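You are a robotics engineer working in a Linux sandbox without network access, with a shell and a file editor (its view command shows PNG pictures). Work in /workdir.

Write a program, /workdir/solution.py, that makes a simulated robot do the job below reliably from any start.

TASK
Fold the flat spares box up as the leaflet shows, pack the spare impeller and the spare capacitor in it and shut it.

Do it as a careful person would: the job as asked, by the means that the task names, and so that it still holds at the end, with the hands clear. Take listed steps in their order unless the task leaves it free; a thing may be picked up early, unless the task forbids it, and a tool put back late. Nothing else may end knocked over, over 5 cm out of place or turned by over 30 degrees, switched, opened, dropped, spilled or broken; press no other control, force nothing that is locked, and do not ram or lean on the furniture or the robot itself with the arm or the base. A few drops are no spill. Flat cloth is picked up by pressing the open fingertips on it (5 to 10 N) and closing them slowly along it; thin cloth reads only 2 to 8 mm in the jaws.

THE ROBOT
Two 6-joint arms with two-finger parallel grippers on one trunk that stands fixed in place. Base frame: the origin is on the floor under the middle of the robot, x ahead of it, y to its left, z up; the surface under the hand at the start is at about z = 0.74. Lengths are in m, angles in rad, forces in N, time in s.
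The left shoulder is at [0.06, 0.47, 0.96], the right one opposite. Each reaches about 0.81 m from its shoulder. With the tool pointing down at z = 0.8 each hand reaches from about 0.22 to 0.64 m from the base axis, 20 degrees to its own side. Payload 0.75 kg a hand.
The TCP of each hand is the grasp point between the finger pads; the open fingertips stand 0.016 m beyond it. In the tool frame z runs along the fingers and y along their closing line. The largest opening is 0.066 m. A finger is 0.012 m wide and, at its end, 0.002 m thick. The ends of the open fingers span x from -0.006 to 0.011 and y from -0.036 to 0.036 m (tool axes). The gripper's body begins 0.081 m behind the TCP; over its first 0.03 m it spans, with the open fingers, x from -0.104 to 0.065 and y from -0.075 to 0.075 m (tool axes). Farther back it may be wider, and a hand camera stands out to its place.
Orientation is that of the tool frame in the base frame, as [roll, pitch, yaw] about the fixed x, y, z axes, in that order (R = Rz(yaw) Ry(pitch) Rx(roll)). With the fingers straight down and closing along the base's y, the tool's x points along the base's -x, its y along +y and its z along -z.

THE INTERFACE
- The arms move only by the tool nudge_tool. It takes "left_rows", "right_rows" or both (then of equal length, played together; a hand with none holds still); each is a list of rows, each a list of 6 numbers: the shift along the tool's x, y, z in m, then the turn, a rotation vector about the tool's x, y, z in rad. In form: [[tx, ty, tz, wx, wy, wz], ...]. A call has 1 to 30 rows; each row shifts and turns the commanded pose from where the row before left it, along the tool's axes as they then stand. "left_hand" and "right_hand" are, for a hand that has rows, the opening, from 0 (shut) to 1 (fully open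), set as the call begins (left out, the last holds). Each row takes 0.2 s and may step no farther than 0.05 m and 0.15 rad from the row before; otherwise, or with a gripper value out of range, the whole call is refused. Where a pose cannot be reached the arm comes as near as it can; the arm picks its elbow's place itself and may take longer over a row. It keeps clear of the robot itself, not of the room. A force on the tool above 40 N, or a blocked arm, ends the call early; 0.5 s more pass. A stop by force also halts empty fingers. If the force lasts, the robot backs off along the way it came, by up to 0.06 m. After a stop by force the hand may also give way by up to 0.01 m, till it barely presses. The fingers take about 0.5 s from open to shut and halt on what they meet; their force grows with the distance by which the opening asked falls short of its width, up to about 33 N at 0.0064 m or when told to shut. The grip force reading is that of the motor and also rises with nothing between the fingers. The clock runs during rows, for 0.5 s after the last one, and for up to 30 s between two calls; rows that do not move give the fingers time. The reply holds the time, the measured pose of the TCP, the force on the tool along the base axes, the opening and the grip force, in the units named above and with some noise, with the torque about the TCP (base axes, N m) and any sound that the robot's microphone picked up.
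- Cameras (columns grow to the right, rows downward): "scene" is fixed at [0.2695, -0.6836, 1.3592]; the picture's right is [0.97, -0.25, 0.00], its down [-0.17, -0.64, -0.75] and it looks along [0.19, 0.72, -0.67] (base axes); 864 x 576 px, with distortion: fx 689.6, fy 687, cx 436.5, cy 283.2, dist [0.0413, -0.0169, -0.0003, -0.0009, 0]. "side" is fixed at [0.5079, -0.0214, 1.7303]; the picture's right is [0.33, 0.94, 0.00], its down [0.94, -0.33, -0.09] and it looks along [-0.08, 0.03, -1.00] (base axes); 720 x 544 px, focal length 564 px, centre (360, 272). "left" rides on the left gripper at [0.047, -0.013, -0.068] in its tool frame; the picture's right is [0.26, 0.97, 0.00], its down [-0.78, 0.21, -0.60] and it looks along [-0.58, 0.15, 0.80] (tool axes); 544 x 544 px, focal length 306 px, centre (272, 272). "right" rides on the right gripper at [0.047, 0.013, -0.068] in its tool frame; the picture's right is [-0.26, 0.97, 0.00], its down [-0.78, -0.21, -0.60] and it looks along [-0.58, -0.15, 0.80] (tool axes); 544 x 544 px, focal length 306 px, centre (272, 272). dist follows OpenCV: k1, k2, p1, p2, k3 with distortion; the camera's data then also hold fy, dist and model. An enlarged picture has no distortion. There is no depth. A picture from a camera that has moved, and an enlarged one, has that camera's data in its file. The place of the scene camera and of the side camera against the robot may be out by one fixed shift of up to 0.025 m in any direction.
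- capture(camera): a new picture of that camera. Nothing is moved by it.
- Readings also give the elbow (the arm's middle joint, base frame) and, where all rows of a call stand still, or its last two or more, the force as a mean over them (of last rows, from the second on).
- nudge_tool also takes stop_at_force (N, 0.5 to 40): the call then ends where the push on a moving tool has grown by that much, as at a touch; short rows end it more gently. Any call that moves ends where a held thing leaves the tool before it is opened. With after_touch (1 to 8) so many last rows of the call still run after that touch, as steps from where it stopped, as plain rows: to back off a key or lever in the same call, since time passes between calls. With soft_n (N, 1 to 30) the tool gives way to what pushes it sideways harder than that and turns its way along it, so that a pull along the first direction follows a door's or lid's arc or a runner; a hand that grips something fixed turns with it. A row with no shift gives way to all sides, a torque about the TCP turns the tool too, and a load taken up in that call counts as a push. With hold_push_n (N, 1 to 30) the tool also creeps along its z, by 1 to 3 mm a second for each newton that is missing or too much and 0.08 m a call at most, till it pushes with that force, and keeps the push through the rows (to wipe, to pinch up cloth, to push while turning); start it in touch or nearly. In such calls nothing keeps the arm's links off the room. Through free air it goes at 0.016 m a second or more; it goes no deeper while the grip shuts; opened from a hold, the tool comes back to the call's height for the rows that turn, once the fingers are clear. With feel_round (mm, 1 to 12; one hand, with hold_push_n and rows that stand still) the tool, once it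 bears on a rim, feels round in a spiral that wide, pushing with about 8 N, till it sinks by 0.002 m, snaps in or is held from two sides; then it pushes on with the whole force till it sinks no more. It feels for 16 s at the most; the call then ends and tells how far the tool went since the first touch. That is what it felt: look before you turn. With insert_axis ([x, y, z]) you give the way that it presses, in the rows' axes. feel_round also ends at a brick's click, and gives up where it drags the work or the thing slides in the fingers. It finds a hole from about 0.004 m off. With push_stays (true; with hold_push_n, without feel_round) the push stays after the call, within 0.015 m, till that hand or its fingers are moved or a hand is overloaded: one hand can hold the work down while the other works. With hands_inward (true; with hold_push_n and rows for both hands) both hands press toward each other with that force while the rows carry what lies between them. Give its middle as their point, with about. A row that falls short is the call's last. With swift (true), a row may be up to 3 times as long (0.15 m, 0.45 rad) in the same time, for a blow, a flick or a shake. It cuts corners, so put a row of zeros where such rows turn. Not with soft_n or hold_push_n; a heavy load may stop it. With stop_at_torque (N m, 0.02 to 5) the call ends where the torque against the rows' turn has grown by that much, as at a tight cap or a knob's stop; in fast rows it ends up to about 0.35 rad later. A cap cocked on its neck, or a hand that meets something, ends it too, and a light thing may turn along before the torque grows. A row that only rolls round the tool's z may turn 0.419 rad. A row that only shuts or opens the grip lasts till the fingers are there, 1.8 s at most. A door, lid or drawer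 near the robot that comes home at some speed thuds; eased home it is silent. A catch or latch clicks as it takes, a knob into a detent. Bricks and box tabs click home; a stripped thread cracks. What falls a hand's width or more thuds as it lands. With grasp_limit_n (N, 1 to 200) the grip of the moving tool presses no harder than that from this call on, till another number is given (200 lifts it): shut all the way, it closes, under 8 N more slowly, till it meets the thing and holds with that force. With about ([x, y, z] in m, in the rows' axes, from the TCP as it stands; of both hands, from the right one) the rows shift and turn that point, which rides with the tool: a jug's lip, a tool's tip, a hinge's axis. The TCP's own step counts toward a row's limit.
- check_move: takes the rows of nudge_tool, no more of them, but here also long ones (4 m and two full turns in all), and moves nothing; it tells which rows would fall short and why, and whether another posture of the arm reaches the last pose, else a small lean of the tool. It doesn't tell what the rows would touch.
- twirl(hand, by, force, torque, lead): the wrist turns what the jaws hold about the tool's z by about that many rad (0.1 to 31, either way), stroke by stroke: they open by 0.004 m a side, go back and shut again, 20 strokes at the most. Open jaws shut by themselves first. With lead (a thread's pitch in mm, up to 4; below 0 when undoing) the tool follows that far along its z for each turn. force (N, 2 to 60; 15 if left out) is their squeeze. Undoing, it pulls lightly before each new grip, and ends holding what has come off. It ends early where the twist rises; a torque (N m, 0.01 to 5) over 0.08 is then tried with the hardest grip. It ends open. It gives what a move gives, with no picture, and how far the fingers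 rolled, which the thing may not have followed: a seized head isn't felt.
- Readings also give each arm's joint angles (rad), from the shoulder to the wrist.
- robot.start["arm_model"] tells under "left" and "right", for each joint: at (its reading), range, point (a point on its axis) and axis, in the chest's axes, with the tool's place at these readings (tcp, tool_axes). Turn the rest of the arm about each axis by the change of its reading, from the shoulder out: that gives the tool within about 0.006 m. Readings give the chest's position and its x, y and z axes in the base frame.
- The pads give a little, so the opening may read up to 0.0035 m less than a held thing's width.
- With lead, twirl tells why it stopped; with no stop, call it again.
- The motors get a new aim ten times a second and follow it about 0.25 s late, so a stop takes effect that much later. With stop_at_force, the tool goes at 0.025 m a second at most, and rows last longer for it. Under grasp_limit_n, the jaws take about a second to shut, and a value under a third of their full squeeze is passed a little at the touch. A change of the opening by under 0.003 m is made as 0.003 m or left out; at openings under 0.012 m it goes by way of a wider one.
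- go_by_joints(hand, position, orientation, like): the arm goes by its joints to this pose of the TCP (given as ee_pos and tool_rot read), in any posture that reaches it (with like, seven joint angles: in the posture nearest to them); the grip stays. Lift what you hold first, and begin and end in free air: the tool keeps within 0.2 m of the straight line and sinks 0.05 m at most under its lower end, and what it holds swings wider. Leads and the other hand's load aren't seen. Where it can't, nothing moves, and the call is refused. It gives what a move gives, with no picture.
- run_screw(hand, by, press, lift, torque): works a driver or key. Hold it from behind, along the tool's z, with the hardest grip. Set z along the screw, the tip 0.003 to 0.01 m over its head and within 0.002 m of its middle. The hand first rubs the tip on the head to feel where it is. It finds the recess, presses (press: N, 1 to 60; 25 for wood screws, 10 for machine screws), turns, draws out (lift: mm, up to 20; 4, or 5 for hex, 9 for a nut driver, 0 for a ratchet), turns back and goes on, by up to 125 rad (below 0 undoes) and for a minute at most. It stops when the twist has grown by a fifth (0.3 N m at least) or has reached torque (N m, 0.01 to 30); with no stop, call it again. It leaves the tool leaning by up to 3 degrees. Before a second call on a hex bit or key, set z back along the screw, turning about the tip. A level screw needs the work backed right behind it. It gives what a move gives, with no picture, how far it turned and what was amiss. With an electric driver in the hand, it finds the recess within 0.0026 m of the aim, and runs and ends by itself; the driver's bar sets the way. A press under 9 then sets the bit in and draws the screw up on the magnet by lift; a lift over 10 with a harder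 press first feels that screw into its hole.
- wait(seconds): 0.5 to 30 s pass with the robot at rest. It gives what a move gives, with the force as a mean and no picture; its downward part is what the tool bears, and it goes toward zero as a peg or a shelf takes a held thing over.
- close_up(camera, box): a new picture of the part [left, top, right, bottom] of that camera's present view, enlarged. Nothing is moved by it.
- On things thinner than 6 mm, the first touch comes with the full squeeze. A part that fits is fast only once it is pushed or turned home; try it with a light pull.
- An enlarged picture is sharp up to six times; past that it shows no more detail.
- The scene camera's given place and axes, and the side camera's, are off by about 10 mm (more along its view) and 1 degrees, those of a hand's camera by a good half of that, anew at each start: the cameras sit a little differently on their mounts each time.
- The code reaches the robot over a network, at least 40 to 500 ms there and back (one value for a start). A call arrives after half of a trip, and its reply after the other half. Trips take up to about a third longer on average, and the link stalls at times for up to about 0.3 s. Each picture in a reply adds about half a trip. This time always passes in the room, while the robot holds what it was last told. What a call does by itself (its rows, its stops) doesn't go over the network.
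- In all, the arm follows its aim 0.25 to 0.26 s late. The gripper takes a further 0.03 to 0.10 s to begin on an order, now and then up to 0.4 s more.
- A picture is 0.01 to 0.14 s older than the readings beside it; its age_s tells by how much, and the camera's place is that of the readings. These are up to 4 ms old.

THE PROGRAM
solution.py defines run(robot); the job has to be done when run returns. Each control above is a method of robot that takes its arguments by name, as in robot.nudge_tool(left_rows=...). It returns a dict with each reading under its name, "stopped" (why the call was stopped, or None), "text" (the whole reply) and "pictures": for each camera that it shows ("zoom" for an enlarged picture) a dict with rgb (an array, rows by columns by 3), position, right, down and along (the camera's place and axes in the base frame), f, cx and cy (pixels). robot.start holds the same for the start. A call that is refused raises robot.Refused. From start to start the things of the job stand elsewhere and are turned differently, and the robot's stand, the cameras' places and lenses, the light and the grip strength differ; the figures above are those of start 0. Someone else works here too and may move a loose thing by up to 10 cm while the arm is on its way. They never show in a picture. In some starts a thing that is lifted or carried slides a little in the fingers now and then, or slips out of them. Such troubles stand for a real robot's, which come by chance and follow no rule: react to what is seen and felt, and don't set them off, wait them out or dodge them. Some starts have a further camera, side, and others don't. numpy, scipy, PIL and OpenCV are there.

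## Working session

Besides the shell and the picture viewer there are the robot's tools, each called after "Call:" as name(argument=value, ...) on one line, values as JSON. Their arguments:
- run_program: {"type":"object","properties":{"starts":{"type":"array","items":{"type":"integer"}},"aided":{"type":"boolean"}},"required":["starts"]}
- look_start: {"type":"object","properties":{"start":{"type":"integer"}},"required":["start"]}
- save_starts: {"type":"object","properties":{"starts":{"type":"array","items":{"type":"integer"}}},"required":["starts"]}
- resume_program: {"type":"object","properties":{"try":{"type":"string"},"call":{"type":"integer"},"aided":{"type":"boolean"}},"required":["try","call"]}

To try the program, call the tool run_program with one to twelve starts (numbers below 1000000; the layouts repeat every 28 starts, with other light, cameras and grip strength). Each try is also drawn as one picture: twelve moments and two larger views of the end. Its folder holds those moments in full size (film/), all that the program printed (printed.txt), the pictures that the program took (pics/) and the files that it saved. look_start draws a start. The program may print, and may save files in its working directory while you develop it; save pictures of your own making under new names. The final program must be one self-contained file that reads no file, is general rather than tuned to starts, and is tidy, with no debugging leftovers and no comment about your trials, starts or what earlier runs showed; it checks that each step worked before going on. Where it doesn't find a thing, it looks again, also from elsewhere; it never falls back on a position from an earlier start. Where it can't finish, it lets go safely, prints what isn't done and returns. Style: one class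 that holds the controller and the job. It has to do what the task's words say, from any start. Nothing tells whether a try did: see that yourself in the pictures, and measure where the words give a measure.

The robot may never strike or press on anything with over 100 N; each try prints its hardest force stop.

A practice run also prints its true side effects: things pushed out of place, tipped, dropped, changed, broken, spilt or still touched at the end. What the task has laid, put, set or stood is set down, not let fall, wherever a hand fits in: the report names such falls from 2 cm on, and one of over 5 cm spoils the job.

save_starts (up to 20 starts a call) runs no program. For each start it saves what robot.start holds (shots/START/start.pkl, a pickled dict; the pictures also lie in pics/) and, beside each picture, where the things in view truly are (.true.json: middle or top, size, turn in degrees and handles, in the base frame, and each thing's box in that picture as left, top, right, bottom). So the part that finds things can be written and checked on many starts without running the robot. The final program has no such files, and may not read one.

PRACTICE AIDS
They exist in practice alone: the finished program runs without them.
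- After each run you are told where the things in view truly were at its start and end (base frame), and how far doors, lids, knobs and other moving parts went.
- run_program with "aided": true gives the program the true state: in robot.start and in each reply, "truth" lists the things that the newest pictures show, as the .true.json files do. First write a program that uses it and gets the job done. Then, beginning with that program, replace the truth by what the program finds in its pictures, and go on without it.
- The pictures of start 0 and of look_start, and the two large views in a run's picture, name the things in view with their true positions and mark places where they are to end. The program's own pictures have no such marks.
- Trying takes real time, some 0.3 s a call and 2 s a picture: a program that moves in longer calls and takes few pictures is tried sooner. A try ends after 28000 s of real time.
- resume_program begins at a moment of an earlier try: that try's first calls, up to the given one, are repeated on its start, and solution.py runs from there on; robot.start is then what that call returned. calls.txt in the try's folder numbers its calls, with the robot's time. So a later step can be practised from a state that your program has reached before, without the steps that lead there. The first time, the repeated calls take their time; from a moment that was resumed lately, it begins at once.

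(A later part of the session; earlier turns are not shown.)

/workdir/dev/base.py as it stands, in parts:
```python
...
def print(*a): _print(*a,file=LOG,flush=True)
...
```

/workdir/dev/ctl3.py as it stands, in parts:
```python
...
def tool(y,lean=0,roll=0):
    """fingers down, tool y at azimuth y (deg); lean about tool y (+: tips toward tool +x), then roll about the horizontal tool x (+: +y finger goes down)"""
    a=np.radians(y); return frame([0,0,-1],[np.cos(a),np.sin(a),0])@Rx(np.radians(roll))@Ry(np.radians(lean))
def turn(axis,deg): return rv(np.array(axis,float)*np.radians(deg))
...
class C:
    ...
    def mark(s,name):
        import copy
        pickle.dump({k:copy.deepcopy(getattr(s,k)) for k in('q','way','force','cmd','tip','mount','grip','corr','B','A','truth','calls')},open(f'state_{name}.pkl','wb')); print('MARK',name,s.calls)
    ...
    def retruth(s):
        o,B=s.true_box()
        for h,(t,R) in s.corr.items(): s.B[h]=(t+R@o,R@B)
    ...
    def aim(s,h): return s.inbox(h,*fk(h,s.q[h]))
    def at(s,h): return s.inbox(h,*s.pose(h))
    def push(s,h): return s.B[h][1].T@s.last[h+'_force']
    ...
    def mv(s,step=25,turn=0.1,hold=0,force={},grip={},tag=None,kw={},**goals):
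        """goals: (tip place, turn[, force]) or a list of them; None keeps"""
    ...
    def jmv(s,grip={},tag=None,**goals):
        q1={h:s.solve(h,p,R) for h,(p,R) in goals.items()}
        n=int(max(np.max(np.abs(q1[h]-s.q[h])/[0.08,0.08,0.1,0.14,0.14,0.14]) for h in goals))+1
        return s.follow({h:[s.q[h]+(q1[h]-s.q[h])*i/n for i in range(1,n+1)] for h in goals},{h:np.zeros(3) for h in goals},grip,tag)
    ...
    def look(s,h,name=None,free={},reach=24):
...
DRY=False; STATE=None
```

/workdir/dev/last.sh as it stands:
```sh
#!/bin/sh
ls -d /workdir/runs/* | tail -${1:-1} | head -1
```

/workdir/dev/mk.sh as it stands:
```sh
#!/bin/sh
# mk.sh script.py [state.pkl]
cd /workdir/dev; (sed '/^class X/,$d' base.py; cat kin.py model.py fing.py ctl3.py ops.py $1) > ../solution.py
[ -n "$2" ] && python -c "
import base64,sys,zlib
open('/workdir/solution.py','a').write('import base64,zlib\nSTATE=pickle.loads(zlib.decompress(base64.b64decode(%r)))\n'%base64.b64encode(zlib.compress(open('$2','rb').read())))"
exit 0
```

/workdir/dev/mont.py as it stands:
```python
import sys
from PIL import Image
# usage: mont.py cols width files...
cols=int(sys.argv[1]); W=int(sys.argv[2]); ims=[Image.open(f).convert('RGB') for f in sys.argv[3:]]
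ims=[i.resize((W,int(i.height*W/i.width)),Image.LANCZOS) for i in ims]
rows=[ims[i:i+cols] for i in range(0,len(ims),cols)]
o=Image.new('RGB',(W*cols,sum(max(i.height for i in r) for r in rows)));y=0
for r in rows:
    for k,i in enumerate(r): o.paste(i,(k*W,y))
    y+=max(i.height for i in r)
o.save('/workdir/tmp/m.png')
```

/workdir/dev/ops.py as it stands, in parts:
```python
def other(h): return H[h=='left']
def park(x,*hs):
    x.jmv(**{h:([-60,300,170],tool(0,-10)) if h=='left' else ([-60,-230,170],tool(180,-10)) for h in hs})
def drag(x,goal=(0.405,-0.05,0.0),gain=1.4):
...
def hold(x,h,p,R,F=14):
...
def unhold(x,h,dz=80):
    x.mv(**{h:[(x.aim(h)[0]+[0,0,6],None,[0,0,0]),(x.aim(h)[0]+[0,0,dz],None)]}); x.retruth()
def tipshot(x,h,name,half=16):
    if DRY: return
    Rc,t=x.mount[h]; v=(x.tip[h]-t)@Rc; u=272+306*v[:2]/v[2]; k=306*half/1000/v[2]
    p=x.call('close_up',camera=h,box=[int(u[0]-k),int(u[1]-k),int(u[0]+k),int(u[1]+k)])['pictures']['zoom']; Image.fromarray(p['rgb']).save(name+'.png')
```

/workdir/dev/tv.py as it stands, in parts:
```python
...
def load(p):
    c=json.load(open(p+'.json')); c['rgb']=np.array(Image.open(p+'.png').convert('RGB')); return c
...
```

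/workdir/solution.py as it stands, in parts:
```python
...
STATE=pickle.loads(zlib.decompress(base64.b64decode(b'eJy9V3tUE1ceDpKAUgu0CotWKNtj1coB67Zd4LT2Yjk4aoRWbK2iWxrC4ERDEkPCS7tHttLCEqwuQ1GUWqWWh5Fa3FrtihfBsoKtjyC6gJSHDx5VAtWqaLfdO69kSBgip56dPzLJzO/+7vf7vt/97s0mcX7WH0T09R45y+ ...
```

View /workdir/start0/pics/000_scene.png

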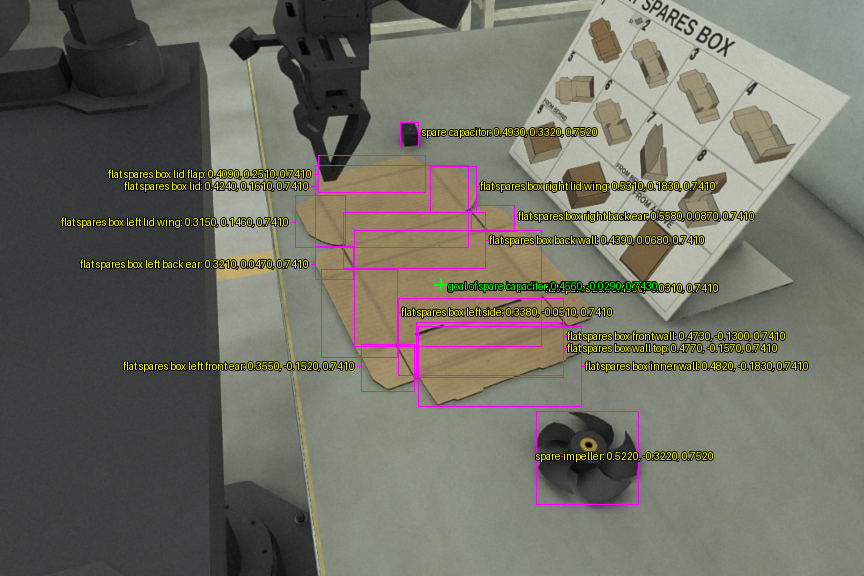

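```bash
cd /workdir; ls runs; ls runs/029*; cat runs/029*/log.txt; cat runs/029*/printed.txt | head -30; python -c "
import json
d=json.load(open('shots/5/000_scene.true.json')) if __import__('os').path.exists('shots/5/000_scene.true.json') else None
print(d)
"; ls shots/5 shots/5/*
```

```text
002_start0
003_start0
004_start0
005_start5
006_start5
007_start0
008_start4
009_start0
010_start4
011_start11
012_start0
013_start0
014_start5
015_start5
016_start5
017_start5
018_start5
019_start5
020_start5
021_start0
022_start0
023_start5
024_start5
025_start5
026_start5
027_start0
027_start16
027_start5
028_start5
029_start5
a0.png
a1.png
a2.png
a3.png
a4.png
a5.png
b0.png
b1.png
b2.png
b3.png
b4.png
b5.png
calls.txt
data.pkl
film
film.png
log.txt
look017.pkl
look022.pkl
look024.pkl
look040.pkl
look042.pkl
pics
printed.txt
solution.py
  look l 17 40 0.53 [0 0 0] [-1  2  0]
hold l 14,29,3 e -1,-1,0 F -10,10,16 g 65.6/0 |  @[408, -51, 741] 0 0
  look r 22 110 0.71 [3 5 1] [1 0 1]
  look r 24 119 0.8 [-2 -1  2] [0 0 0]
land r -150,-44,1 e -1,1,1 F -9,-12,13 g 66.0/0 |  @[408, -51, 741] -1 0
push r -147,-44,1 e -3,1,1 F -17,-9,15 g 66.0/0 |  
z2 r -140,-47,2 e 4,-2,0 F -7,-1,-6 g 66.0/0 | side-=1 @[410, -51, 741] 0 0
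z4 r -139,-47,4 e 5,-2,0 F -6,-1,-7 g 66.0/0 | side-=4 @[411, -51, 741] 0 0
z7 r -139,-48,6 e 5,-3,-1 F -6,0,-8 g 66.0/0 | side-=5 
z11 r -138,-48,9 e 5,-3,-2 F -7,-2,-9 g 66.0/0 | side-=9 
z16 r -136,-47,13 e 5,-2,-3 F 2,5,-7 g 66.0/0 | side-=5 @[413, -50, 741] 1 0
up r -155,-43,80 e 1,2,0 F -1,-1,-6 g 66.0/0 | side-=0 
  look r 40 106 0.83 [ 1  0 -1] [0 0 0]
  look r 42 98 0.99 [-2  3 -1] [0 0 0]
land r -150,-46,0 e -1,-1,0 F -7,-11,12 g 66.0/0 |  
push r -149,-45,0 e -5,0,0 F -19,-8,17 g 66.0/0 |  
z2 r -141,-48,1 e 3,-3,-1 F -8,-1,-6 g 66.0/0 |  @[414, -50, 741] 1 0
z4 r -141,-47,3 e 3,-2,-1 F -8,-2,-8 g 66.0/1 | side-=2 
z7 r -140,-48,5 e 3,-3,-2 F -8,-1,-8 g 66.0/0 | side-=5 
z11 r -140,-48,8 e 3,-3,-3 F -6,-1,-9 g 66.0/0 | side-=9 
z16 r -136,-47,15 e 5,-2,-1 F -1,-1,-7 g 66.0/0 | side-=0 @[414, -51, 741] 1 0
up r -156,-45,79 e 0,0,-1 F 0,0,-6 g 66.0/0 |  
None
shots/5/start.pkl

shots/5:
pics
start.pkl

shots/5/pics:
000_left.json
000_left.png
000_left.true.json
000_right.json
000_right.png
000_right.true.json
000_scene.json
000_scene.png
000_scene.true.json
000_side.json
000_side.png
000_side.true.json
```

```bash
cd /workdir; python -c "
import pickle,numpy as np
np.set_printoptions(precision=1,suppress=True,linewidth=200)
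D=pickle.load(open('runs/029_start5/data.pkl','rb'))
for r,cmd,tag,q in D[:16]:
    t=[t for t in r.get('truth',[]) if t['name']=='flat spares box']
    print(tag, np.array(r['left_ee_pos'])*1000, (np.array(r['left_ee_pos'])-cmd['left'][0])*1000, r['left_force'], '|',np.array(r['right_ee_pos'])*1000,(np.array(r['right_ee_pos'])-cmd['right'][0])*1000,r['right_force'], t[0]['centre'] if t else '')
print([t for t in r['truth']][:3])
"; ls dev/old; grep -l "hold_push_n\|insert_axis\|soft_n" runs/*/solution.py
```

```text
None [409.7 -13.8 829.3] [-2.5  5.4 -9.5] [-8.3, 11.3, 1.8] | [ 344.3 -278.5  923.2] [-2.7  1.  -9.6] [5.3, 3.2, -2.3] [0.407, -0.049, 0.742]
None [409.7 -14.1 766.4] [-1.9  1.8 -3.7] [2.0, -2.6, 2.7] | [ 344.1 -278.7  923.2] [-2.9  0.8 -9.6] [6.1, 3.9, -1.7] [0.407, -0.049, 0.742]
None [410.2 -14.6 759.3] [-0.5 -1.   6.4] [-4.5, 6.2, 12.9] | [ 344.  -278.8  923.2] [-3.   0.7 -9.6] [6.1, 4.0, -2.7] [0.408, -0.05, 0.741]
hold [410.6 -14.9 759.1] [ 2.1 -4.6 14. ] [-9.9, 10.8, 16.2] | [ 343.9 -278.8  923.3] [-3.1  0.7 -9.5] [5.7, 3.2, -1.9] [0.408, -0.051, 0.741]
None [410.6 -15.1 759.1] [ 2.1 -4.8 14. ] [-8.5, 10.6, 17.2] | [290.1 -90.9 831.1] [-3.3 -6.7 -4.3] [-5.1, -6.8, 1.6] [0.408, -0.051, 0.741]
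None [410.7 -15.1 759.1] [ 2.2 -4.8 14. ] [-10.1, 10.6, 16.1] | [285.6 -95.7 778.9] [ 0.3 -0.5 -2.5] [2.3, 1.1, 2.7] [0.408, -0.051, 0.741]
land [410.9 -15.  759. ] [ 2.4 -4.7 13.9] [-5.7, 6.8, 16.4] | [290.1 -93.7 758.9] [-4.6 -3.   0.2] [-8.8, -11.3, 13.1] [0.408, -0.051, 0.741]
push [411.  -15.1 759. ] [ 2.5 -4.8 13.9] [-3.5, 4.2, 15.1] | [293.3 -94.2 758.9] [-17.6   3.8  -0.9] [-16.7, -8.4, 15.7] [0.408, -0.051, 0.741]
z2 [412.  -15.1 759. ] [ 3.5 -4.8 13.9] [-1.0, 2.3, 14.6] | [299.8 -97.6 759.6] [-17.1  -8.3 -25.2] [-6.8, -0.7, -6.3] [0.41, -0.051, 0.741]
z4 [412.4 -15.  759. ] [ 3.9 -4.7 13.9] [-0.3, 2.1, 14.0] | [300.5 -97.8 761.8] [-16.5  -8.3 -25. ] [-6.3, -0.7, -7.0] [0.411, -0.051, 0.741]
z7 [412.7 -14.9 758.9] [ 4.2 -4.6 13.8] [-1.1, 1.3, 14.0] | [301.  -98.2 763.2] [-16.3  -8.6 -26.6] [-6.0, -0.1, -7.7] [0.411, -0.051, 0.741]
z11 [412.9 -14.9 758.9] [ 4.4 -4.6 13.8] [-0.4, 2.5, 13.9] | [301.7 -98.4 766.6] [-16.3  -8.5 -27.2] [-7.3, -1.2, -8.7] [0.411, -0.051, 0.741]
z16 [414.2 -14.3 758.9] [ 5.7 -4.  13.8] [-0.3, 1.2, 15.6] | [303.8 -97.3 770.8] [-15.6  -7.  -28. ] [1.7, 4.5, -6.9] [0.413, -0.05, 0.741]
up [414.2 -14.3 758.8] [ 5.7 -4.  13.7] [-1.3, 3.1, 15.2] | [287.3 -93.7 838.1] [ -3.8  -5.7 -21.8] [-1.3, -0.8, -6.4] [0.413, -0.05, 0.741]
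None [414.2 -14.4 758.8] [ 5.7 -4.1 13.7] [-1.1, 3.7, 15.0] | [295.4 -96.8 827.8] [ -3.6  -3.8 -17.5] [4.9, 8.4, -3.6] [0.413, -0.05, 0.741]
None [414.2 -14.4 758.8] [ 5.7 -4.1 13.7] [-0.4, 3.5, 15.6] | [293.5 -97.9 782.2] [ 0.7 -2.1 -0. ] [1.6, 1.8, 3.3] [0.413, -0.05, 0.741]
[{'name': 'flat spares box', 'centre': [0.413, -0.05, 0.741], 'size': [0.193, 0.153, 0.003], 'yaw': 1.0, 'tilt': 0, 'foot_top_z': [0.74, 0.743]}, {'name': 'spare impeller', 'centre': [0.534, -0.287, 0.752], 'size': [0.098, 0.1, 0.025], 'yaw': -124.0, 'tilt': 0, 'foot_top_z': [0.74, 0.765]}, {'name': 'flat spares box inside', 'top': [0.413, -0.049, 0.743], 'size': [0.166, 0.116], 'yaw': 1.0}]
ctl.py
e1.py
e10.py
e11.py
e12.py
e13.py
e14.py
e15.py
e2.py
e3.py
e4.py
e5.py
e6.py
e7.py
e8.py
e9.py
id.py
jd.py
```

```bash
cd /workdir/dev; cat > e18.py <<'E'
def lift(x,h,P,o,L,R0,N=22,name='l',roll=5,top=45):
    P=np.array([*P,0.]); o=np.array([*o,0.]); sg=np.sign(R0[:,1]@o); ax=np.cross(o,UP); g=other(h); f0=x.force[g].copy()
    R=turn(ax,-roll)@R0; x.tip[h]=np.array([2-5*np.clip(R[2,0]*20,-1,1),sg*33,16])/1000
    def G(d,z,f=None): return P+o*(L+d)+[0,0,z],R,f
    def A(a,n): a=np.radians(a); return P+L*(o*np.cos(a)+UP*np.sin(a)),R,-n*(o*np.cos(a)+UP*np.sin(a))
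    x.jmv(grip={h:66},**{h:G(8,70)[:2]}); x.look(h)
    x.mv(**{h:G(8,22)}); x.look(h,reach=0)
    x.mv(**{h:[G(8,8),G(4,0,[0,0,-2])]},step=4,tag='land'); tipshot(x,h,name+'0')
    x.mv(**{h:[G(0,0),G(0,0,-o*N*.5-3*UP),G(0,0,-o*N-3*UP)],g:[(None,None,f0+o*N*k) for k in(0,.4,.8)]},step=3,hold=1,tag='push'); tipshot(x,h,name+'1')
    x.mv(**{h:[A(a,N) for a in(3,6,9,12)],g:(None,None)},tag='a12'); tipshot(x,h,name+'2')
    x.mv(**{h:[A(a,N) for a in(16,20,25)],g:(None,None)},tag='a25'); tipshot(x,h,name+'3')
    x.mv(**{h:[A(a,N*k) for a,k in((30,.9),(35,.8),(40,.7),(45,.6),(50,.5))],g:[(None,None,f0+o*N*.8*k) for k in(.9,.8,.7,.6,.5)]},tag='a50'); tipshot(x,h,name+'4')
    x.mv(**{h:[(None,None,[0,0,0]),G(10,45),G(12,80)],g:(None,None,f0)},step=12,tag='up'); x.retruth()
def run(robot):
    x=C(robot,STATE)
    hold(x,'left',(15,30),tool(180,25))
    lift(x,'right',(-96.5,-45),(-1,0),47.5,tool(180,0),name='a')
    park(x,'right'); unhold(x,'left')
E
./mk.sh e18.py && python dry.py && ./mk.sh e18.py ../runs/028_start5/state_placed.pkl
```

```text
time 30
```

Call:
resume_program(try="028_start5", call=15, aided=true)

```text
start 5: the program ran to its end; ended at 48 s after 22 calls; force stops 0; side effects: none; picture: runs/030_start5/film.png
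truly, at the start (base frame, m): flat spares box middle [0.387, -0.017, 0.741], turned -14.0 degrees; spare impeller middle [0.534, -0.287, 0.752], turned -124.0 degrees; flat spares box inside top [0.387, -0.015, 0.743], turned -14.0 degrees; spare capacitor middle [0.41, 0.456, 0.752], turned 113.0 degrees; flat spares box inner wall middle [0.349, -0.166, 0.741], turned to 0.0 degrees (shut 90.0, open 0.0); flat spares box wall top middle [0.355, -0.14, 0.741], turned to -0.0 degrees (shut 90.0, open 0.0); flat spares box front wall middle [0.362, -0.114, 0.741], turned to -0.0 degrees (shut 90.0, open 0.0); flat spares box right front ear middle [0.478, -0.146, 0.741], turned to -0.0 degrees (shut 90.0, open 0.0); flat spares box left front ear middle [0.245, -0.087, 0.741], turned to -0.0 degrees (shut 90.0, open 0.0); flat spares box right side middle [0.503, -0.047, 0.741], turned to 0.0 degrees (shut 90.0, open 0.0); flat spares box left lid wing middle [0.329, 0.202, 0.741], turned to 0.0 degrees (shut 90.0, open 0.0); flat spares box left back ear middle [0.295, 0.109, 0.741], turned to 0.0 degrees (shut 90.0, open 0.0); flat spares box lid middle [0.435, 0.172, 0.741], turned to 0.0 degrees (shut 90.0, open 0.0); flat spares box left side middle [0.27, 0.012, 0.741], turned to 0.0 degrees (shut 90.0, open 0.0); flat spares box back wall middle [0.411, 0.08, 0.741], turned to -0.0 degrees (shut 90.0, open 0.0); flat spares box lid flap middle [0.457, 0.26, 0.741], turned to 0.0 degrees (shut 90.0, open 0.0)
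truly, at the end (base frame, m): flat spares box middle [0.412, -0.052, 0.742], turned 3.0 degrees; spare impeller middle [0.534, -0.287, 0.752], turned -124.0 degrees; flat spares box inside top [0.411, -0.05, 0.743], turned 3.0 degrees; spare capacitor middle [0.41, 0.456, 0.752], turned 113.0 degrees; flat spares box back wall middle [0.407, 0.049, 0.742], turned to -0.0 degrees (shut 90.0, open 0.0); flat spares box left side middle [0.291, -0.057, 0.742], turned to 0.0 degrees (shut 90.0, open 0.0); flat spares box right side middle [0.532, -0.046, 0.742], turned to 0.1 degrees (shut 90.0, open 0.0); flat spares box front wall middle [0.416, -0.152, 0.742], turned to 0.2 degrees (shut 90.0, open 0.0); flat spares box left back ear middle [0.287, 0.042, 0.742], turned to 0.1 degrees (shut 90.0, open 0.0); flat spares box right back ear middle [0.527, 0.053, 0.742], turned to 0.1 degrees (shut 90.0, open 0.0); flat spares box lid middle [0.403, 0.143, 0.741], turned to 0.0 degrees (shut 90.0, open 0.0); flat spares box wall top middle [0.417, -0.179, 0.742], turned to 0.2 degrees (shut 90.0, open 0.0); flat spares box inner wall middle [0.419, -0.205, 0.742], turned to 0.0 degrees (shut 90.0, open 0.0); flat spares box left front ear middle [0.296, -0.159, 0.742], turned to 0.1 degrees (shut 90.0, open 0.0); flat spares box right front ear middle [0.536, -0.148, 0.742], turned to 0.1 degrees (shut 90.0, open 0.0); flat spares box left lid wing middle [0.293, 0.141, 0.742], turned to 0.1 degrees (shut 90.0, open 0.0)
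truly, parts that move: flat spares box inner wall turns from 90 (shut) to 0 (open) degrees: 0 at the start, 0 to 0 on the way, 0 at the end; flat spares box wall top turns from 90 (shut) to 0 (open) degrees: -0 at the start, -0 to 0.2 on the way, 0.2 at the end; flat spares box front wall turns from 90 (shut) to 0 (open) degrees: -0 at the start, -0 to 0.2 on the way, 0.2 at the end; flat spares box right front ear turns from 90 (shut) to 0 (open) degrees: -0 at the start, -0 to 0.1 on the way, 0.1 at the end; flat spares box left front ear turns from 90 (shut) to 0 (open) degrees: -0 at the start, -0 to 0.1 on the way, 0.1 at the end; flat spares box right side turns from 90 (shut) to 0 (open) degrees: 0 at the start, 0 to 0.1 on the way, 0.1 at the end; flat spares box left lid wing turns from 90 (shut) to 0 (open) degrees: 0 at the start, 0 to 0.1 on the way, 0.1 at the end; flat spares box left back ear turns from 90 (shut) to 0 (open) degrees: 0 at the start, 0 to 0.1 on the way, 0.1 at the end
```

```bash
cd /workdir; d=$(dev/last.sh); cat $d/log.txt; python dev/mont.py 5 260 $d/a[0-4].png
```

```text
  look l 17 40 0.53 [0 0 0] [0 2 0]
hold l 14,29,3 e -1,-1,0 F -5,5,16 g 65.3/0 |  @[408, -50, 741] 0 0
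  look r 22 109 0.72 [3 5 1] [1 0 1]
  look r 24 116 0.8 [-2  0  1] [0 0 0]
land r -148,-44,0 e 0,1,0 F -7,-12,9 g 66.0/0 |  @[408, -50, 741] -1 0
push r -142,-46,0 e 2,-1,0 F -19,-9,6 g 66.0/0 |  @[408, -50, 741] 0 0
push l 14,28,3 e -1,-2,0 F 2,14,19 g 66.0/0 |  
a12 r -137,-52,2 e 6,-7,-8 F -12,-1,-8 g 66.0/0 | side-=3 @[411, -52, 741] 1 0
a12 l 14,28,3 e -1,-2,0 F 5,8,16 g 66.0/0 |  
a25 r -134,-56,8 e 5,-11,-12 F -11,-3,-9 g 66.0/0 | side-=10 @[413, -54, 741] 3 0
a25 l 13,27,3 e -2,-3,0 F 6,7,16 g 66.0/0 |  
a50 r -122,-51,30 e 5,-6,-6 F -1,-1,-6 g 66.0/0 | side-=0 
a50 l 13,27,3 e -2,-3,0 F 4,3,17 g 66.0/0 |  
up r -157,-44,79 e -1,1,-1 F -1,-1,-5 g 66.0/0 |  
up l 13,27,3 e -2,-3,0 F -7,5,15 g 66.0/0 |  
```

View /workdir/tmp/m.png

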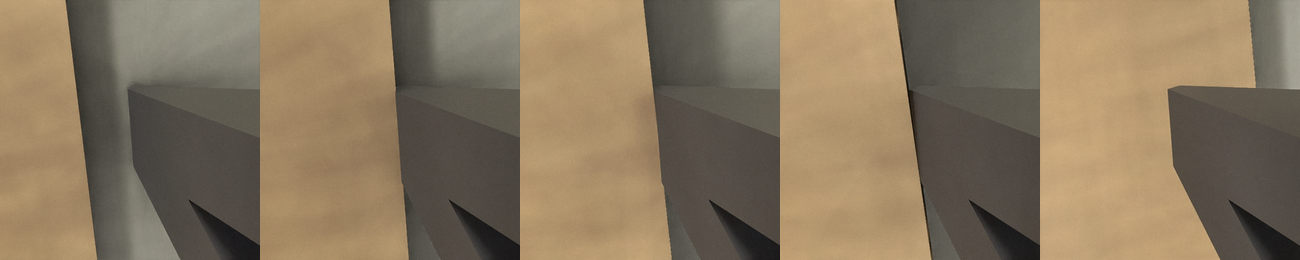

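```bash
cd /workdir/dev; cat > e19.py <<'E'
def press(x,h,F,tag='pr'):
    for k in range(0 if DRY else 3):
        f=x.push(h)[2]-4
        if abs(f-F)<3: break
        x.mv(**{h:(None,None,x.force[h]-[0,0,np.clip(F-f,-8,9)])},tag=tag)
def ramp(x,h,P,o,R0,name,N=12,F=16):
    P=np.array([*P,0.]); o=np.array([*o,0.]); sg=np.sign(R0[:,1]@o); ax=np.cross(o,UP)
    x.tip[h]=np.array([2,sg*33,16])/1000
    def G(d,z,l=0,roll=4,f=None): return P+o*d+ax*l+[0,0,z],turn(ax,-roll)@R0,f
    x.jmv(grip={h:66},**{h:G(8,70,-20)[:2]}); x.look(h)
    x.mv(**{h:G(6,22,-20)}); x.look(h,reach=0)
    x.mv(**{h:[G(5,8,-20),G(3,0,-20,f=[0,0,-8])]},step=4,tag='land'); press(x,h,F); tipshot(x,h,name+'0'); fz=x.force[h].copy()
    x.mv(**{h:[G(0,0,-20),G(0,0,-20,f=fz-o*N+ax*10)]},step=3,hold=1,tag='push'); tipshot(x,h,name+'1')
    for k,(l,r) in enumerate(((0,4),(20,8),(0,16),(-20,28))):
        x.mv(**{h:G(0,0,l,r,fz-o*N+ax*(10 if k<2 else -10))},step=5,turn=.05,tag=f'slide{k}'); tipshot(x,h,f'{name}{k+2}')
    x.mv(**{h:[(None,None,[0,0,0]),G(10,15),G(12,80)]},step=12,tag='up'); x.retruth()
def run(robot):
    x=C(robot,STATE)
    hold(x,'left',(0,20),tool(180,25))
    ramp(x,'right',(0,-175.6),(0,-1),tool(90,0),'a')
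    park(x,'right'); unhold(x,'left')
E
./mk.sh e19.py && python dry.py && ./mk.sh e19.py ../runs/028_start5/state_placed.pkl
```

```text
time 31
```

Call:
resume_program(try="028_start5", call=15, aided=true)

```text
start 5: the program ran to its end; ended at 52 s after 23 calls; force stops 1, the hardest at 40 N; side effects: none; picture: runs/031_start5/film.png
truly, at the start (base frame, m): flat spares box middle [0.387, -0.017, 0.741], turned -14.0 degrees; spare impeller middle [0.534, -0.287, 0.752], turned -124.0 degrees; flat spares box inside top [0.387, -0.015, 0.743], turned -14.0 degrees; spare capacitor middle [0.41, 0.456, 0.752], turned 113.0 degrees; flat spares box inner wall middle [0.349, -0.166, 0.741], turned to 0.0 degrees (shut 90.0, open 0.0); flat spares box wall top middle [0.355, -0.14, 0.741], turned to -0.0 degrees (shut 90.0, open 0.0); flat spares box front wall middle [0.362, -0.114, 0.741], turned to -0.0 degrees (shut 90.0, open 0.0); flat spares box right front ear middle [0.478, -0.146, 0.741], turned to -0.0 degrees (shut 90.0, open 0.0); flat spares box left front ear middle [0.245, -0.087, 0.741], turned to -0.0 degrees (shut 90.0, open 0.0); flat spares box right side middle [0.503, -0.047, 0.741], turned to 0.0 degrees (shut 90.0, open 0.0); flat spares box left lid wing middle [0.329, 0.202, 0.741], turned to 0.0 degrees (shut 90.0, open 0.0); flat spares box left back ear middle [0.295, 0.109, 0.741], turned to 0.0 degrees (shut 90.0, open 0.0); flat spares box lid middle [0.435, 0.172, 0.741], turned to 0.0 degrees (shut 90.0, open 0.0); flat spares box left side middle [0.27, 0.012, 0.741], turned to 0.0 degrees (shut 90.0, open 0.0); flat spares box back wall middle [0.411, 0.08, 0.741], turned to -0.0 degrees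 (shut 90.0, open 0.0); flat spares box lid flap middle [0.457, 0.26, 0.741], turned to 0.0 degrees (shut 90.0, open 0.0)
truly, at the end (base frame, m): flat spares box middle [0.413, -0.048, 0.741], turned -1.0 degrees; spare impeller middle [0.534, -0.287, 0.752], turned -124.0 degrees; flat spares box inside top [0.413, -0.047, 0.743], turned -1.0 degrees; spare capacitor middle [0.41, 0.456, 0.752], turned 113.0 degrees; flat spares box back wall middle [0.415, 0.052, 0.742], turned to 0.1 degrees (shut 90.0, open 0.0); flat spares box left side middle [0.293, -0.046, 0.742], turned to 0.1 degrees (shut 90.0, open 0.0); flat spares box front wall middle [0.411, -0.149, 0.742], turned to 0.1 degrees (shut 90.0, open 0.0); flat spares box right side middle [0.533, -0.051, 0.742], turned to 0.1 degrees (shut 90.0, open 0.0); flat spares box left back ear middle [0.295, 0.053, 0.742], turned to 0.1 degrees (shut 90.0, open 0.0); flat spares box right back ear middle [0.535, 0.049, 0.742], turned to 0.1 degrees (shut 90.0, open 0.0); flat spares box wall top middle [0.411, -0.176, 0.742], turned to 0.4 degrees (shut 90.0, open 0.0); flat spares box lid middle [0.417, 0.147, 0.742], turned to -0.1 degrees (shut 90.0, open 0.0); flat spares box left front ear middle [0.291, -0.149, 0.742], turned to 0.1 degrees (shut 90.0, open 0.0); flat spares box inner wall middle [0.41, -0.202, 0.742], turned to 0.3 degrees (shut 90.0, open 0.0); flat spares box right front ear middle [0.531, -0.153, 0.742], turned to 0.1 degrees (shut 90.0, open 0.0); flat spares box left lid wing middle [0.307, 0.152, 0.742], turned to 0.1 degrees (shut 90.0, open 0.0)
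truly, parts that move: flat spares box inner wall turns from 90 (shut) to 0 (open) degrees: 0 at the start, -0.5 to 0.3 on the way, 0.3 at the end; flat spares box wall top turns from 90 (shut) to 0 (open) degrees: -0 at the start, -0.4 to 0.4 on the way, 0.4 at the end; flat spares box front wall turns from 90 (shut) to 0 (open) degrees: -0 at the start, -0 to 0.7 on the way, 0.1 at the end; flat spares box right front ear turns from 90 (shut) to 0 (open) degrees: -0 at the start, -0 to 0.1 on the way, 0.1 at the end; flat spares box left front ear turns from 90 (shut) to 0 (open) degrees: -0 at the start, -0 to 0.1 on the way, 0.1 at the end; flat spares box right side turns from 90 (shut) to 0 (open) degrees: 0 at the start, 0 to 0.1 on the way, 0.1 at the end; flat spares box left lid wing turns from 90 (shut) to 0 (open) degrees: 0 at the start, 0 to 0.1 on the way, 0.1 at the end; flat spares box left back ear turns from 90 (shut) to 0 (open) degrees: 0 at the start, 0 to 0.1 on the way, 0.1 at the end
```

```bash
cd /workdir; d=$(dev/last.sh); cat $d/log.txt; python dev/mont.py 6 230 $d/a[0-5].png
```

```text
  look l 17 44 0.6 [-4 -7  7] [0 1 0]
  look r 21 58 0.98 [-4  1 -5] [0 0 1]
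  look r 23 55 0.98 [-1  1  0] [0 0 0]
land r 18,-181,2 e -2,-2,2 F -14,-13,19 g 66.0/0 |  @[409, -52, 741] 0 0
push r 17,-179,1 e -3,-4,1 F -4,-20,18 g 66.0/0 |  @[410, -52, 741] 0 0
slide0 r 3,-178,1 e 3,-2,1 F 18,-6,3 g 66.0/0 |  @[409, -53, 741] -1 0
slide1 r -16,-179,1 e 4,-3,1 F 18,-7,4 g 66.0/0 |  @[406, -53, 741] -5 0
slide2 r -5,-175,2 e -5,1,2 F -15,-11,16 g 66.0/0 |  @[410, -50, 741] -3 0
STOP stopped in row 4 (right hand): the force on the tool passed its limit at 40 N (the readings are from
slide3 r 5,-173,3 e 0,0,0 F 3,1,3 g 65.3/0 |  @[413, -48, 741] -1 0
up r 1,-183,88 e 1,4,8 F -1,0,-6 g 66.0/0 |  @[413, -49, 741] -1 0
```

View /workdir/tmp/m.png

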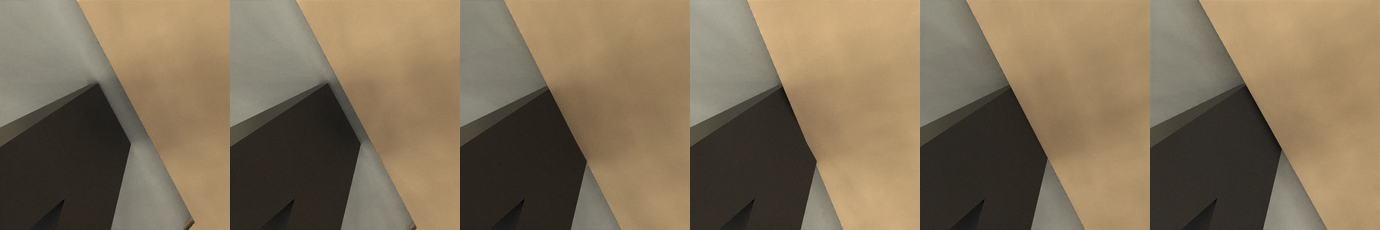

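```bash
cd /workdir/dev; sed -n '1,5p' e19.py >> ops.py; cat > e20.py <<'E'
def slit(x,h,s,name,lean=-10,y=100):
    o=np.array([s,0,0.]); R=tool(0,lean); sg=np.sign(R[:,1]@o); g=60
    x.tip[h]=np.array([7,-sg*g/2,16])/1000
    def G(d,z,f=None): return o*(100.4+d)+[0,y,z],R,f
    x.jmv(grip={h:g},**{h:G(-6,70)[:2]}); x.look(h)
    x.mv(**{h:G(-6,22)}); x.look(h,reach=0)
    x.mv(**{h:[G(-6,8),G(-6,3,[0,0,-5])]},step=4,tag='land'); press(x,h,9); tipshot(x,h,name+'0'); fz=x.force[h].copy()
    x.mv(**{h:[G(-6,3,fz+o*6),G(-2,2),G(1,1),G(4,0)]},step=1.5,tag='slide'); tipshot(x,h,name+'1')
    x.mv(**{h:G(0,0,fz)},tag='relax'); tipshot(x,h,name+'2')
    x.mv(**{h:[G((42-g)/2*k,0,fz) for k in (.5,1)]},grip={h:0},hold=3,tag='shut'); x.tip[h][1]=-sg*.021; tipshot(x,h,name+'3')
def roll(x,h,s,name,top=50):
    p,R=x.aim(h); c=np.array([96.5*s,0,1.5]); ax=np.array([0,-s,0]); p=p+[0,0,2]
    for k,As in enumerate(((0,5,10),(15,20,25),(30,35,40,45,top))):
        x.mv(**{h:[(c+turn(ax,a)@(p-c)+[0,0,min(a,10)*.4],turn(ax,a)@R,[0,0,0]) for a in As]},tag='roll'); tipshot(x,h,f'{name}{k+4}',30)
    x.mv(**{h:(None,None)},grip={h:66},hold=2,tag='open')
    x.mv(**{h:(x.aim(h)[0]-x.aim(h)[1][:,2]*60,None)},tag='up'); x.retruth()
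def run(robot):
    x=C(robot,STATE)
    for s,n in ((-1,'a'),(1,'b')):
        hold(x,'right',(20*s,-100),tool(180,-10))
        slit(x,'left',s,n,-10 if s<0 else -18); unhold(x,'right'); park(x,'right')
        roll(x,'left',s,n); park(x,'left')
E
./mk.sh e20.py && python dry.py && ./mk.sh e20.py ../runs/028_start5/state_placed.pkl
```

```text
   !! call 22 l.reach=12
   !! call 23 l.limit=5 l.reach=14
   !! land l.limit=3 l.reach=14
   !! slide l.limit=-2 l.reach=6
   !! relax l.limit=0 l.reach=10
   !! shut l.limit=2 l.reach=13
   !! roll l.limit=4 l.reach=17
time 65
```

```bash
cd /workdir/dev; sed -i 's/else -18)/else -28)/' e20.py; ./mk.sh e20.py && python dry.py && ./mk.sh e20.py ../runs/028_start5/state_placed.pkl
```

```text
   !! roll l.q5=10
   !! call 35 l.q5=8
time 64
```

Call:
resume_program(try="028_start5", call=15, aided=true)

```text
start 5: the program crashed; ended at 76 s after 50 calls; force stops 0; side effects: none; picture: runs/032_start5/film.png
truly, at the start (base frame, m): flat spares box middle [0.387, -0.017, 0.741], turned -14.0 degrees; spare impeller middle [0.534, -0.287, 0.752], turned -124.0 degrees; flat spares box inside top [0.387, -0.015, 0.743], turned -14.0 degrees; spare capacitor middle [0.41, 0.456, 0.752], turned 113.0 degrees; flat spares box inner wall middle [0.349, -0.166, 0.741], turned to 0.0 degrees (shut 90.0, open 0.0); flat spares box wall top middle [0.355, -0.14, 0.741], turned to -0.0 degrees (shut 90.0, open 0.0); flat spares box front wall middle [0.362, -0.114, 0.741], turned to -0.0 degrees (shut 90.0, open 0.0); flat spares box right front ear middle [0.478, -0.146, 0.741], turned to -0.0 degrees (shut 90.0, open 0.0); flat spares box left front ear middle [0.245, -0.087, 0.741], turned to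 -0.0 degrees (shut 90.0, open 0.0); flat spares box right side middle [0.503, -0.047, 0.741], turned to 0.0 degrees (shut 90.0, open 0.0); flat spares box left lid wing middle [0.329, 0.202, 0.741], turned to 0.0 degrees (shut 90.0, open 0.0); flat spares box left back ear middle [0.295, 0.109, 0.741], turned to 0.0 degrees (shut 90.0, open 0.0); flat spares box lid middle [0.435, 0.172, 0.741], turned to 0.0 degrees (shut 90.0, open 0.0); flat spares box left side middle [0.27, 0.012, 0.741], turned to 0.0 degrees (shut 90.0, open 0.0); flat spares box back wall middle [0.411, 0.08, 0.741], turned to -0.0 degrees (shut 90.0, open 0.0); flat spares box lid flap middle [0.457, 0.26, 0.741], turned to 0.0 degrees (shut 90.0, open 0.0)
truly, at the end (base frame, m): flat spares box middle [0.423, -0.046, 0.742], turned 0.0 degrees; spare impeller middle [0.534, -0.287, 0.752], turned -124.0 degrees; flat spares box inside top [0.423, -0.045, 0.743], turned 0.0 degrees; spare capacitor middle [0.41, 0.456, 0.752], turned 113.0 degrees; flat spares box right back ear middle [0.543, 0.053, 0.741], turned to 0.0 degrees (shut 90.0, open 0.0); flat spares box right lid wing middle [0.534, 0.152, 0.742], turned to 0.3 degrees (shut 90.0, open 0.0); flat spares box back wall middle [0.423, 0.054, 0.741], turned to 0.0 degrees (shut 90.0, open 0.0); flat spares box right side middle [0.543, -0.047, 0.742], turned to 0.0 degrees (shut 90.0, open 0.0); flat spares box lid middle [0.424, 0.149, 0.741], turned to -0.0 degrees (shut 90.0, open 0.0); flat spares box inner wall middle [0.422, -0.2, 0.742], turned to 0.0 degrees (shut 90.0, open 0.0); flat spares box right front ear middle [0.543, -0.149, 0.742], turned to 0.1 degrees (shut 90.0, open 0.0); flat spares box lid flap middle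 [0.424, 0.24, 0.742], turned to 0.1 degrees (shut 90.0, open 0.0); flat spares box wall top middle [0.422, -0.173, 0.742], turned to 0.3 degrees (shut 90.0, open 0.0); flat spares box left back ear middle [0.305, 0.054, 0.75], turned to 1.0 degrees (shut 90.0, open 0.0); flat spares box left front ear middle [0.304, -0.148, 0.75], turned to 0.1 degrees (shut 90.0, open 0.0); flat spares box front wall middle [0.423, -0.147, 0.742], turned to -0.0 degrees (shut 90.0, open 0.0)
truly, parts that move: flat spares box inner wall turns from 90 (shut) to 0 (open) degrees: 0 at the start, 0 to 0 on the way, 0 at the end; flat spares box wall top turns from 90 (shut) to 0 (open) degrees: -0 at the start, -0 to 0.3 on the way, 0.3 at the end; flat spares box front wall turns from 90 (shut) to 0 (open) degrees: -0 at the start, -0.1 to -0 on the way, -0 at the end; flat spares box right front ear turns from 90 (shut) to 0 (open) degrees: -0 at the start, -0 to 0.1 on the way, 0.1 at the end; flat spares box left front ear turns from 90 (shut) to 0 (open) degrees: -0 at the start, -0 to 0.1 on the way, 0.1 at the end; flat spares box right side turns from 90 (shut) to 0 (open) degrees: 0 at the start, 0 to 1 on the way, 0 at the end; flat spares box left lid wing turns from 90 (shut) to 0 (open) degrees: 0 at the start, 0 to 0.2 on the way, 0.2 at the end; flat spares box left back ear turns from 90 (shut) to 0 (open) degrees: 0 at the start, -0.2 to 2.9 on the way, 1 at the end
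short
```

```bash
cd /workdir; d=$(dev/last.sh); cat $d/log.txt; python dev/mont.py 7 200 $d/a[0-6].png $d/b[0-6].png
```

```text
  look r 17 140 0.86 [ 2 -3 -3] [0 0 1]
  look l 21 111 0.82 [-9  5 -1] [0 0 0]
  look l 23 124 0.81 [0 0 0] [0 0 0]
land l -95,101,3 e 0,1,0 F -4,7,11 g 60.1/0 |  @[408, -48, 741] 0 0
slide l -105,100,1 e -1,0,1 F 7,-6,-1 g 60.9/1 |  @[405, -47, 742] 1 0
relax l -104,100,1 e -4,0,1 F -10,9,11 g 59.6/0 |  
shut l -98,101,0 e -7,1,0 F -13,13,15 g 40.5/32 |  @[404, -46, 741] 2 0
roll l -98,103,6 e 0,0,0 F -7,8,3 g 40.5/33 | side-=8 @[409, -49, 744] 1 1
roll l -97,102,6 e 0,0,0 F -7,9,2 g 40.5/33 | side-=23 @[410, -49, 743] 1 1
roll l -97,103,5 e 0,0,-1 F -11,9,5 g 40.5/33 | rear-=3 side-=49 @[410, -47, 742] 2 0
open l -99,100,12 e -2,-3,6 F 0,-1,8 g 64.7/0 | rear-=1 side-=21 @[416, -50, 742] 2 0
up l -52,114,42 e -1,1,-2 F -15,11,3 g 66.0/0 |  @[419, -50, 741] 1 0
  look r 44 143 0.93 [-2 -2 -1] [ 0  0 -1]
  look l 48 90 0.79 [ -1 -14   3] [ 0  1 -1]
  look l 50 89 0.82 [ 2 -1  0] [0 0 0]
land l 94,102,4 e 0,2,1 F -10,8,13 g 60.7/2 |  @[420, -49, 741] 1 0
slide l 104,100,4 e 0,0,4 F -21,10,11 g 60.9/3 |  @[423, -47, 741] 0 0
relax l 104,100,4 e 3,0,4 F 17,-9,0 g 59.8/0 |  
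shut l 94,100,4 e 3,0,4 F 15,-10,-1 g 0.0/26 |  @[424, -47, 741] 0 0
roll l 95,101,6 e 0,2,0 F 13,-8,-6 g 0.0/26 |  @[423, -46, 742] 0 0
roll l 94,101,4 e -1,1,-1 F 10,-7,-5 g 0.0/26 |  
roll l 93,100,4 e -1,1,-1 F 9,-4,-9 g 0.0/26 |  
   TEXT ["left hand out of reach, approached as far as the arm can: row 3 (row 3: the arm can't take that pose from this posture; short by 0.002 m and 0.07 rad)"]
```

View /workdir/tmp/m.png

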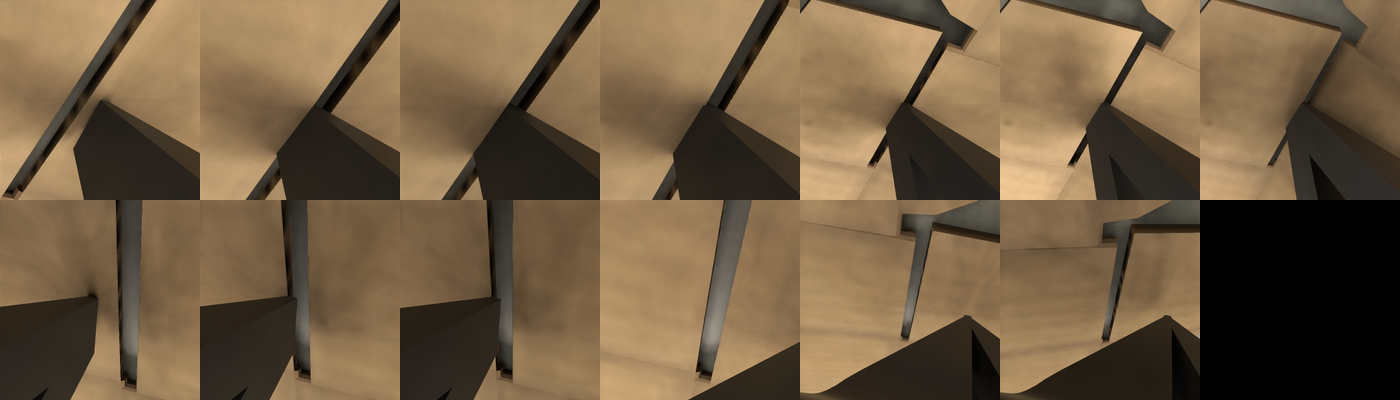

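```bash
cd /workdir/dev; cat > pa.py <<'E'
def slit(x,h,s,name,lean,y=100):
    o=np.array([s,0,0.]); R=tool(0,lean); sg=np.sign(R[:,1]@o); g=60
    x.tip[h]=np.array([7,-sg*g/2,16])/1000
    def G(d,z,f=None): return o*(100.4+d)+[0,y,z],R,f
    x.jmv(grip={h:g},**{h:G(-6,80)[:2]}); x.look(h)
    x.mv(**{h:G(-6,22)}); x.look(h,reach=0)
    x.mv(**{h:[G(-6,8),G(-6,3,[0,0,-5])]},step=4,tag='land'); press(x,h,8); fz=x.force[h].copy()
    x.mv(**{h:[G(-6,3,fz+o*6),G(-2,2),G(2,1),G(9,1)]},step=1.8,tag='slide')
    d=x.at(h)[0]@o-100.4
    x.mv(**{h:G(d-2,0,fz)},tag='relax')
    x.mv(**{h:[G(d-2-9*k,0,fz) for k in (.5,1)]},grip={h:0},hold=3,tag='shut'); x.tip[h][1]=-sg*.021
def roll(x,h,s,top=52):
    p,R=x.aim(h); p[0]=x.at(h)[0][0]; c=np.array([p[0]-3.9*s,0,1.5]); ax=np.array([0,-s,0]); p=p+[0,0,2]
    x.mv(**{h:[(c+turn(ax,a)@(p-c)+[0,0,min(a,10)*.4],turn(ax,a)@R,[0,0,0]) for a in np.linspace(0,top,11)]},hold=1,tag='roll')
    p,R=x.aim(h)
    x.mv(**{h:[(None,None),(p+[0,0,8],None),(p+[-s*5,0,30],None),(p+[-s*5,0,70],None)]},grip={h:52},tag='open'); x.retruth()
def side_over(x,h,s,lean,y=55,top=138):
    o=np.array([s,0,0.]); R=tool(0,lean); sg=np.sign(R[:,1]@o); x.tip[h]=np.array([7,sg*33,16])/1000
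    def G(d,z): return o*(96.5+d)+[0,y,z],R
    x.jmv(grip={h:66},**{h:G(52,85)}); x.look(h)
    x.mv(**{h:[G(52,30),G(52,8)]},tag='beside')
    x.mv(**{h:[G(41,8),G(36,14),G(28,22),G(15,27),G(0,30)]},step=6,tag='up')
    e=30/np.tan(np.radians(180-top))-2.3
    x.mv(**{h:[G(-e,31)]},step=8,hold=1,tag='over')
    x.mv(**{h:[G(-15,45),G(10,60),G(15,85)]},step=12,tag='off'); x.retruth()
def sides(x):
    hold(x,'right',(0,-50),tool(180,-25),F=12)
    for s,lean in ((-1,-15),(1,-20)):
        slit(x,'left',s,'a',lean); roll(x,'left',s); side_over(x,'left',s,lean-5)
    park(x,'left'); unhold(x,'right')
E
cat > e21.py <<'E'
def run(robot):
    x=C(robot,STATE)
    drag(x,(0.39,-0.01,0)); park(x,*H); x.mark('placed')
    sides(x); x.mark('sides')
E
cat > mk.sh <<'E'
#!/bin/sh
# mk.sh script.py [state.pkl]
cd /workdir/dev; (sed '/^class X/,$d' base.py; cat kin.py model.py fing.py ctl3.py ops.py p?.py $1) > ../solution.py
python dry.py 0.39 -0.01 0
[ -n "$2" ] && python -c "
import base64,sys,zlib
open('/workdir/solution.py','a').write('import base64,zlib\nSTATE=pickle.loads(zlib.decompress(base64.b64decode(%r)))\n'%base64.b64encode(zlib.compress(open('$2','rb').read())))"
exit 0
E
./mk.sh e21.py
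```

```text
MARK placed 8
   !! slide l.rail-plate=11
   !! relax l.rail-plate=8
   !! shut l.rail-plate=12
   !! roll r.brk-brk=14
   !! open r.brk-brk=7 l.brk-brk=8
   !! call 19 l.brk-brk=5 r.brk-brk=8
   !! over l.brk-brk=-14 r.brk-brk=-9
   !! off l.brk-brk=-6 r.brk-brk=-5
   !! over l.brk-brk=-3 r.brk-brk=-0
   !! off l.brk-brk=0 r.brk-brk=5
MARK sides 39
time 77
```

```bash
cd /workdir/dev; sed -i "s/hold(x,'right',(0,-50),tool(180,-25),F=12)/hold(x,'right',(0,-50),tool(0,30),F=12)/" pa.py; sed -i 's/(0.39,-0.01,0)/(0.395,-0.01,0)/' e21.py; sed -i 's/0.39 -0.01/0.395 -0.01/' mk.sh; ./mk.sh e21.py
```

```text
MARK placed 8
   !! relax l.rail-plate=13
MARK sides 40
time 85
```

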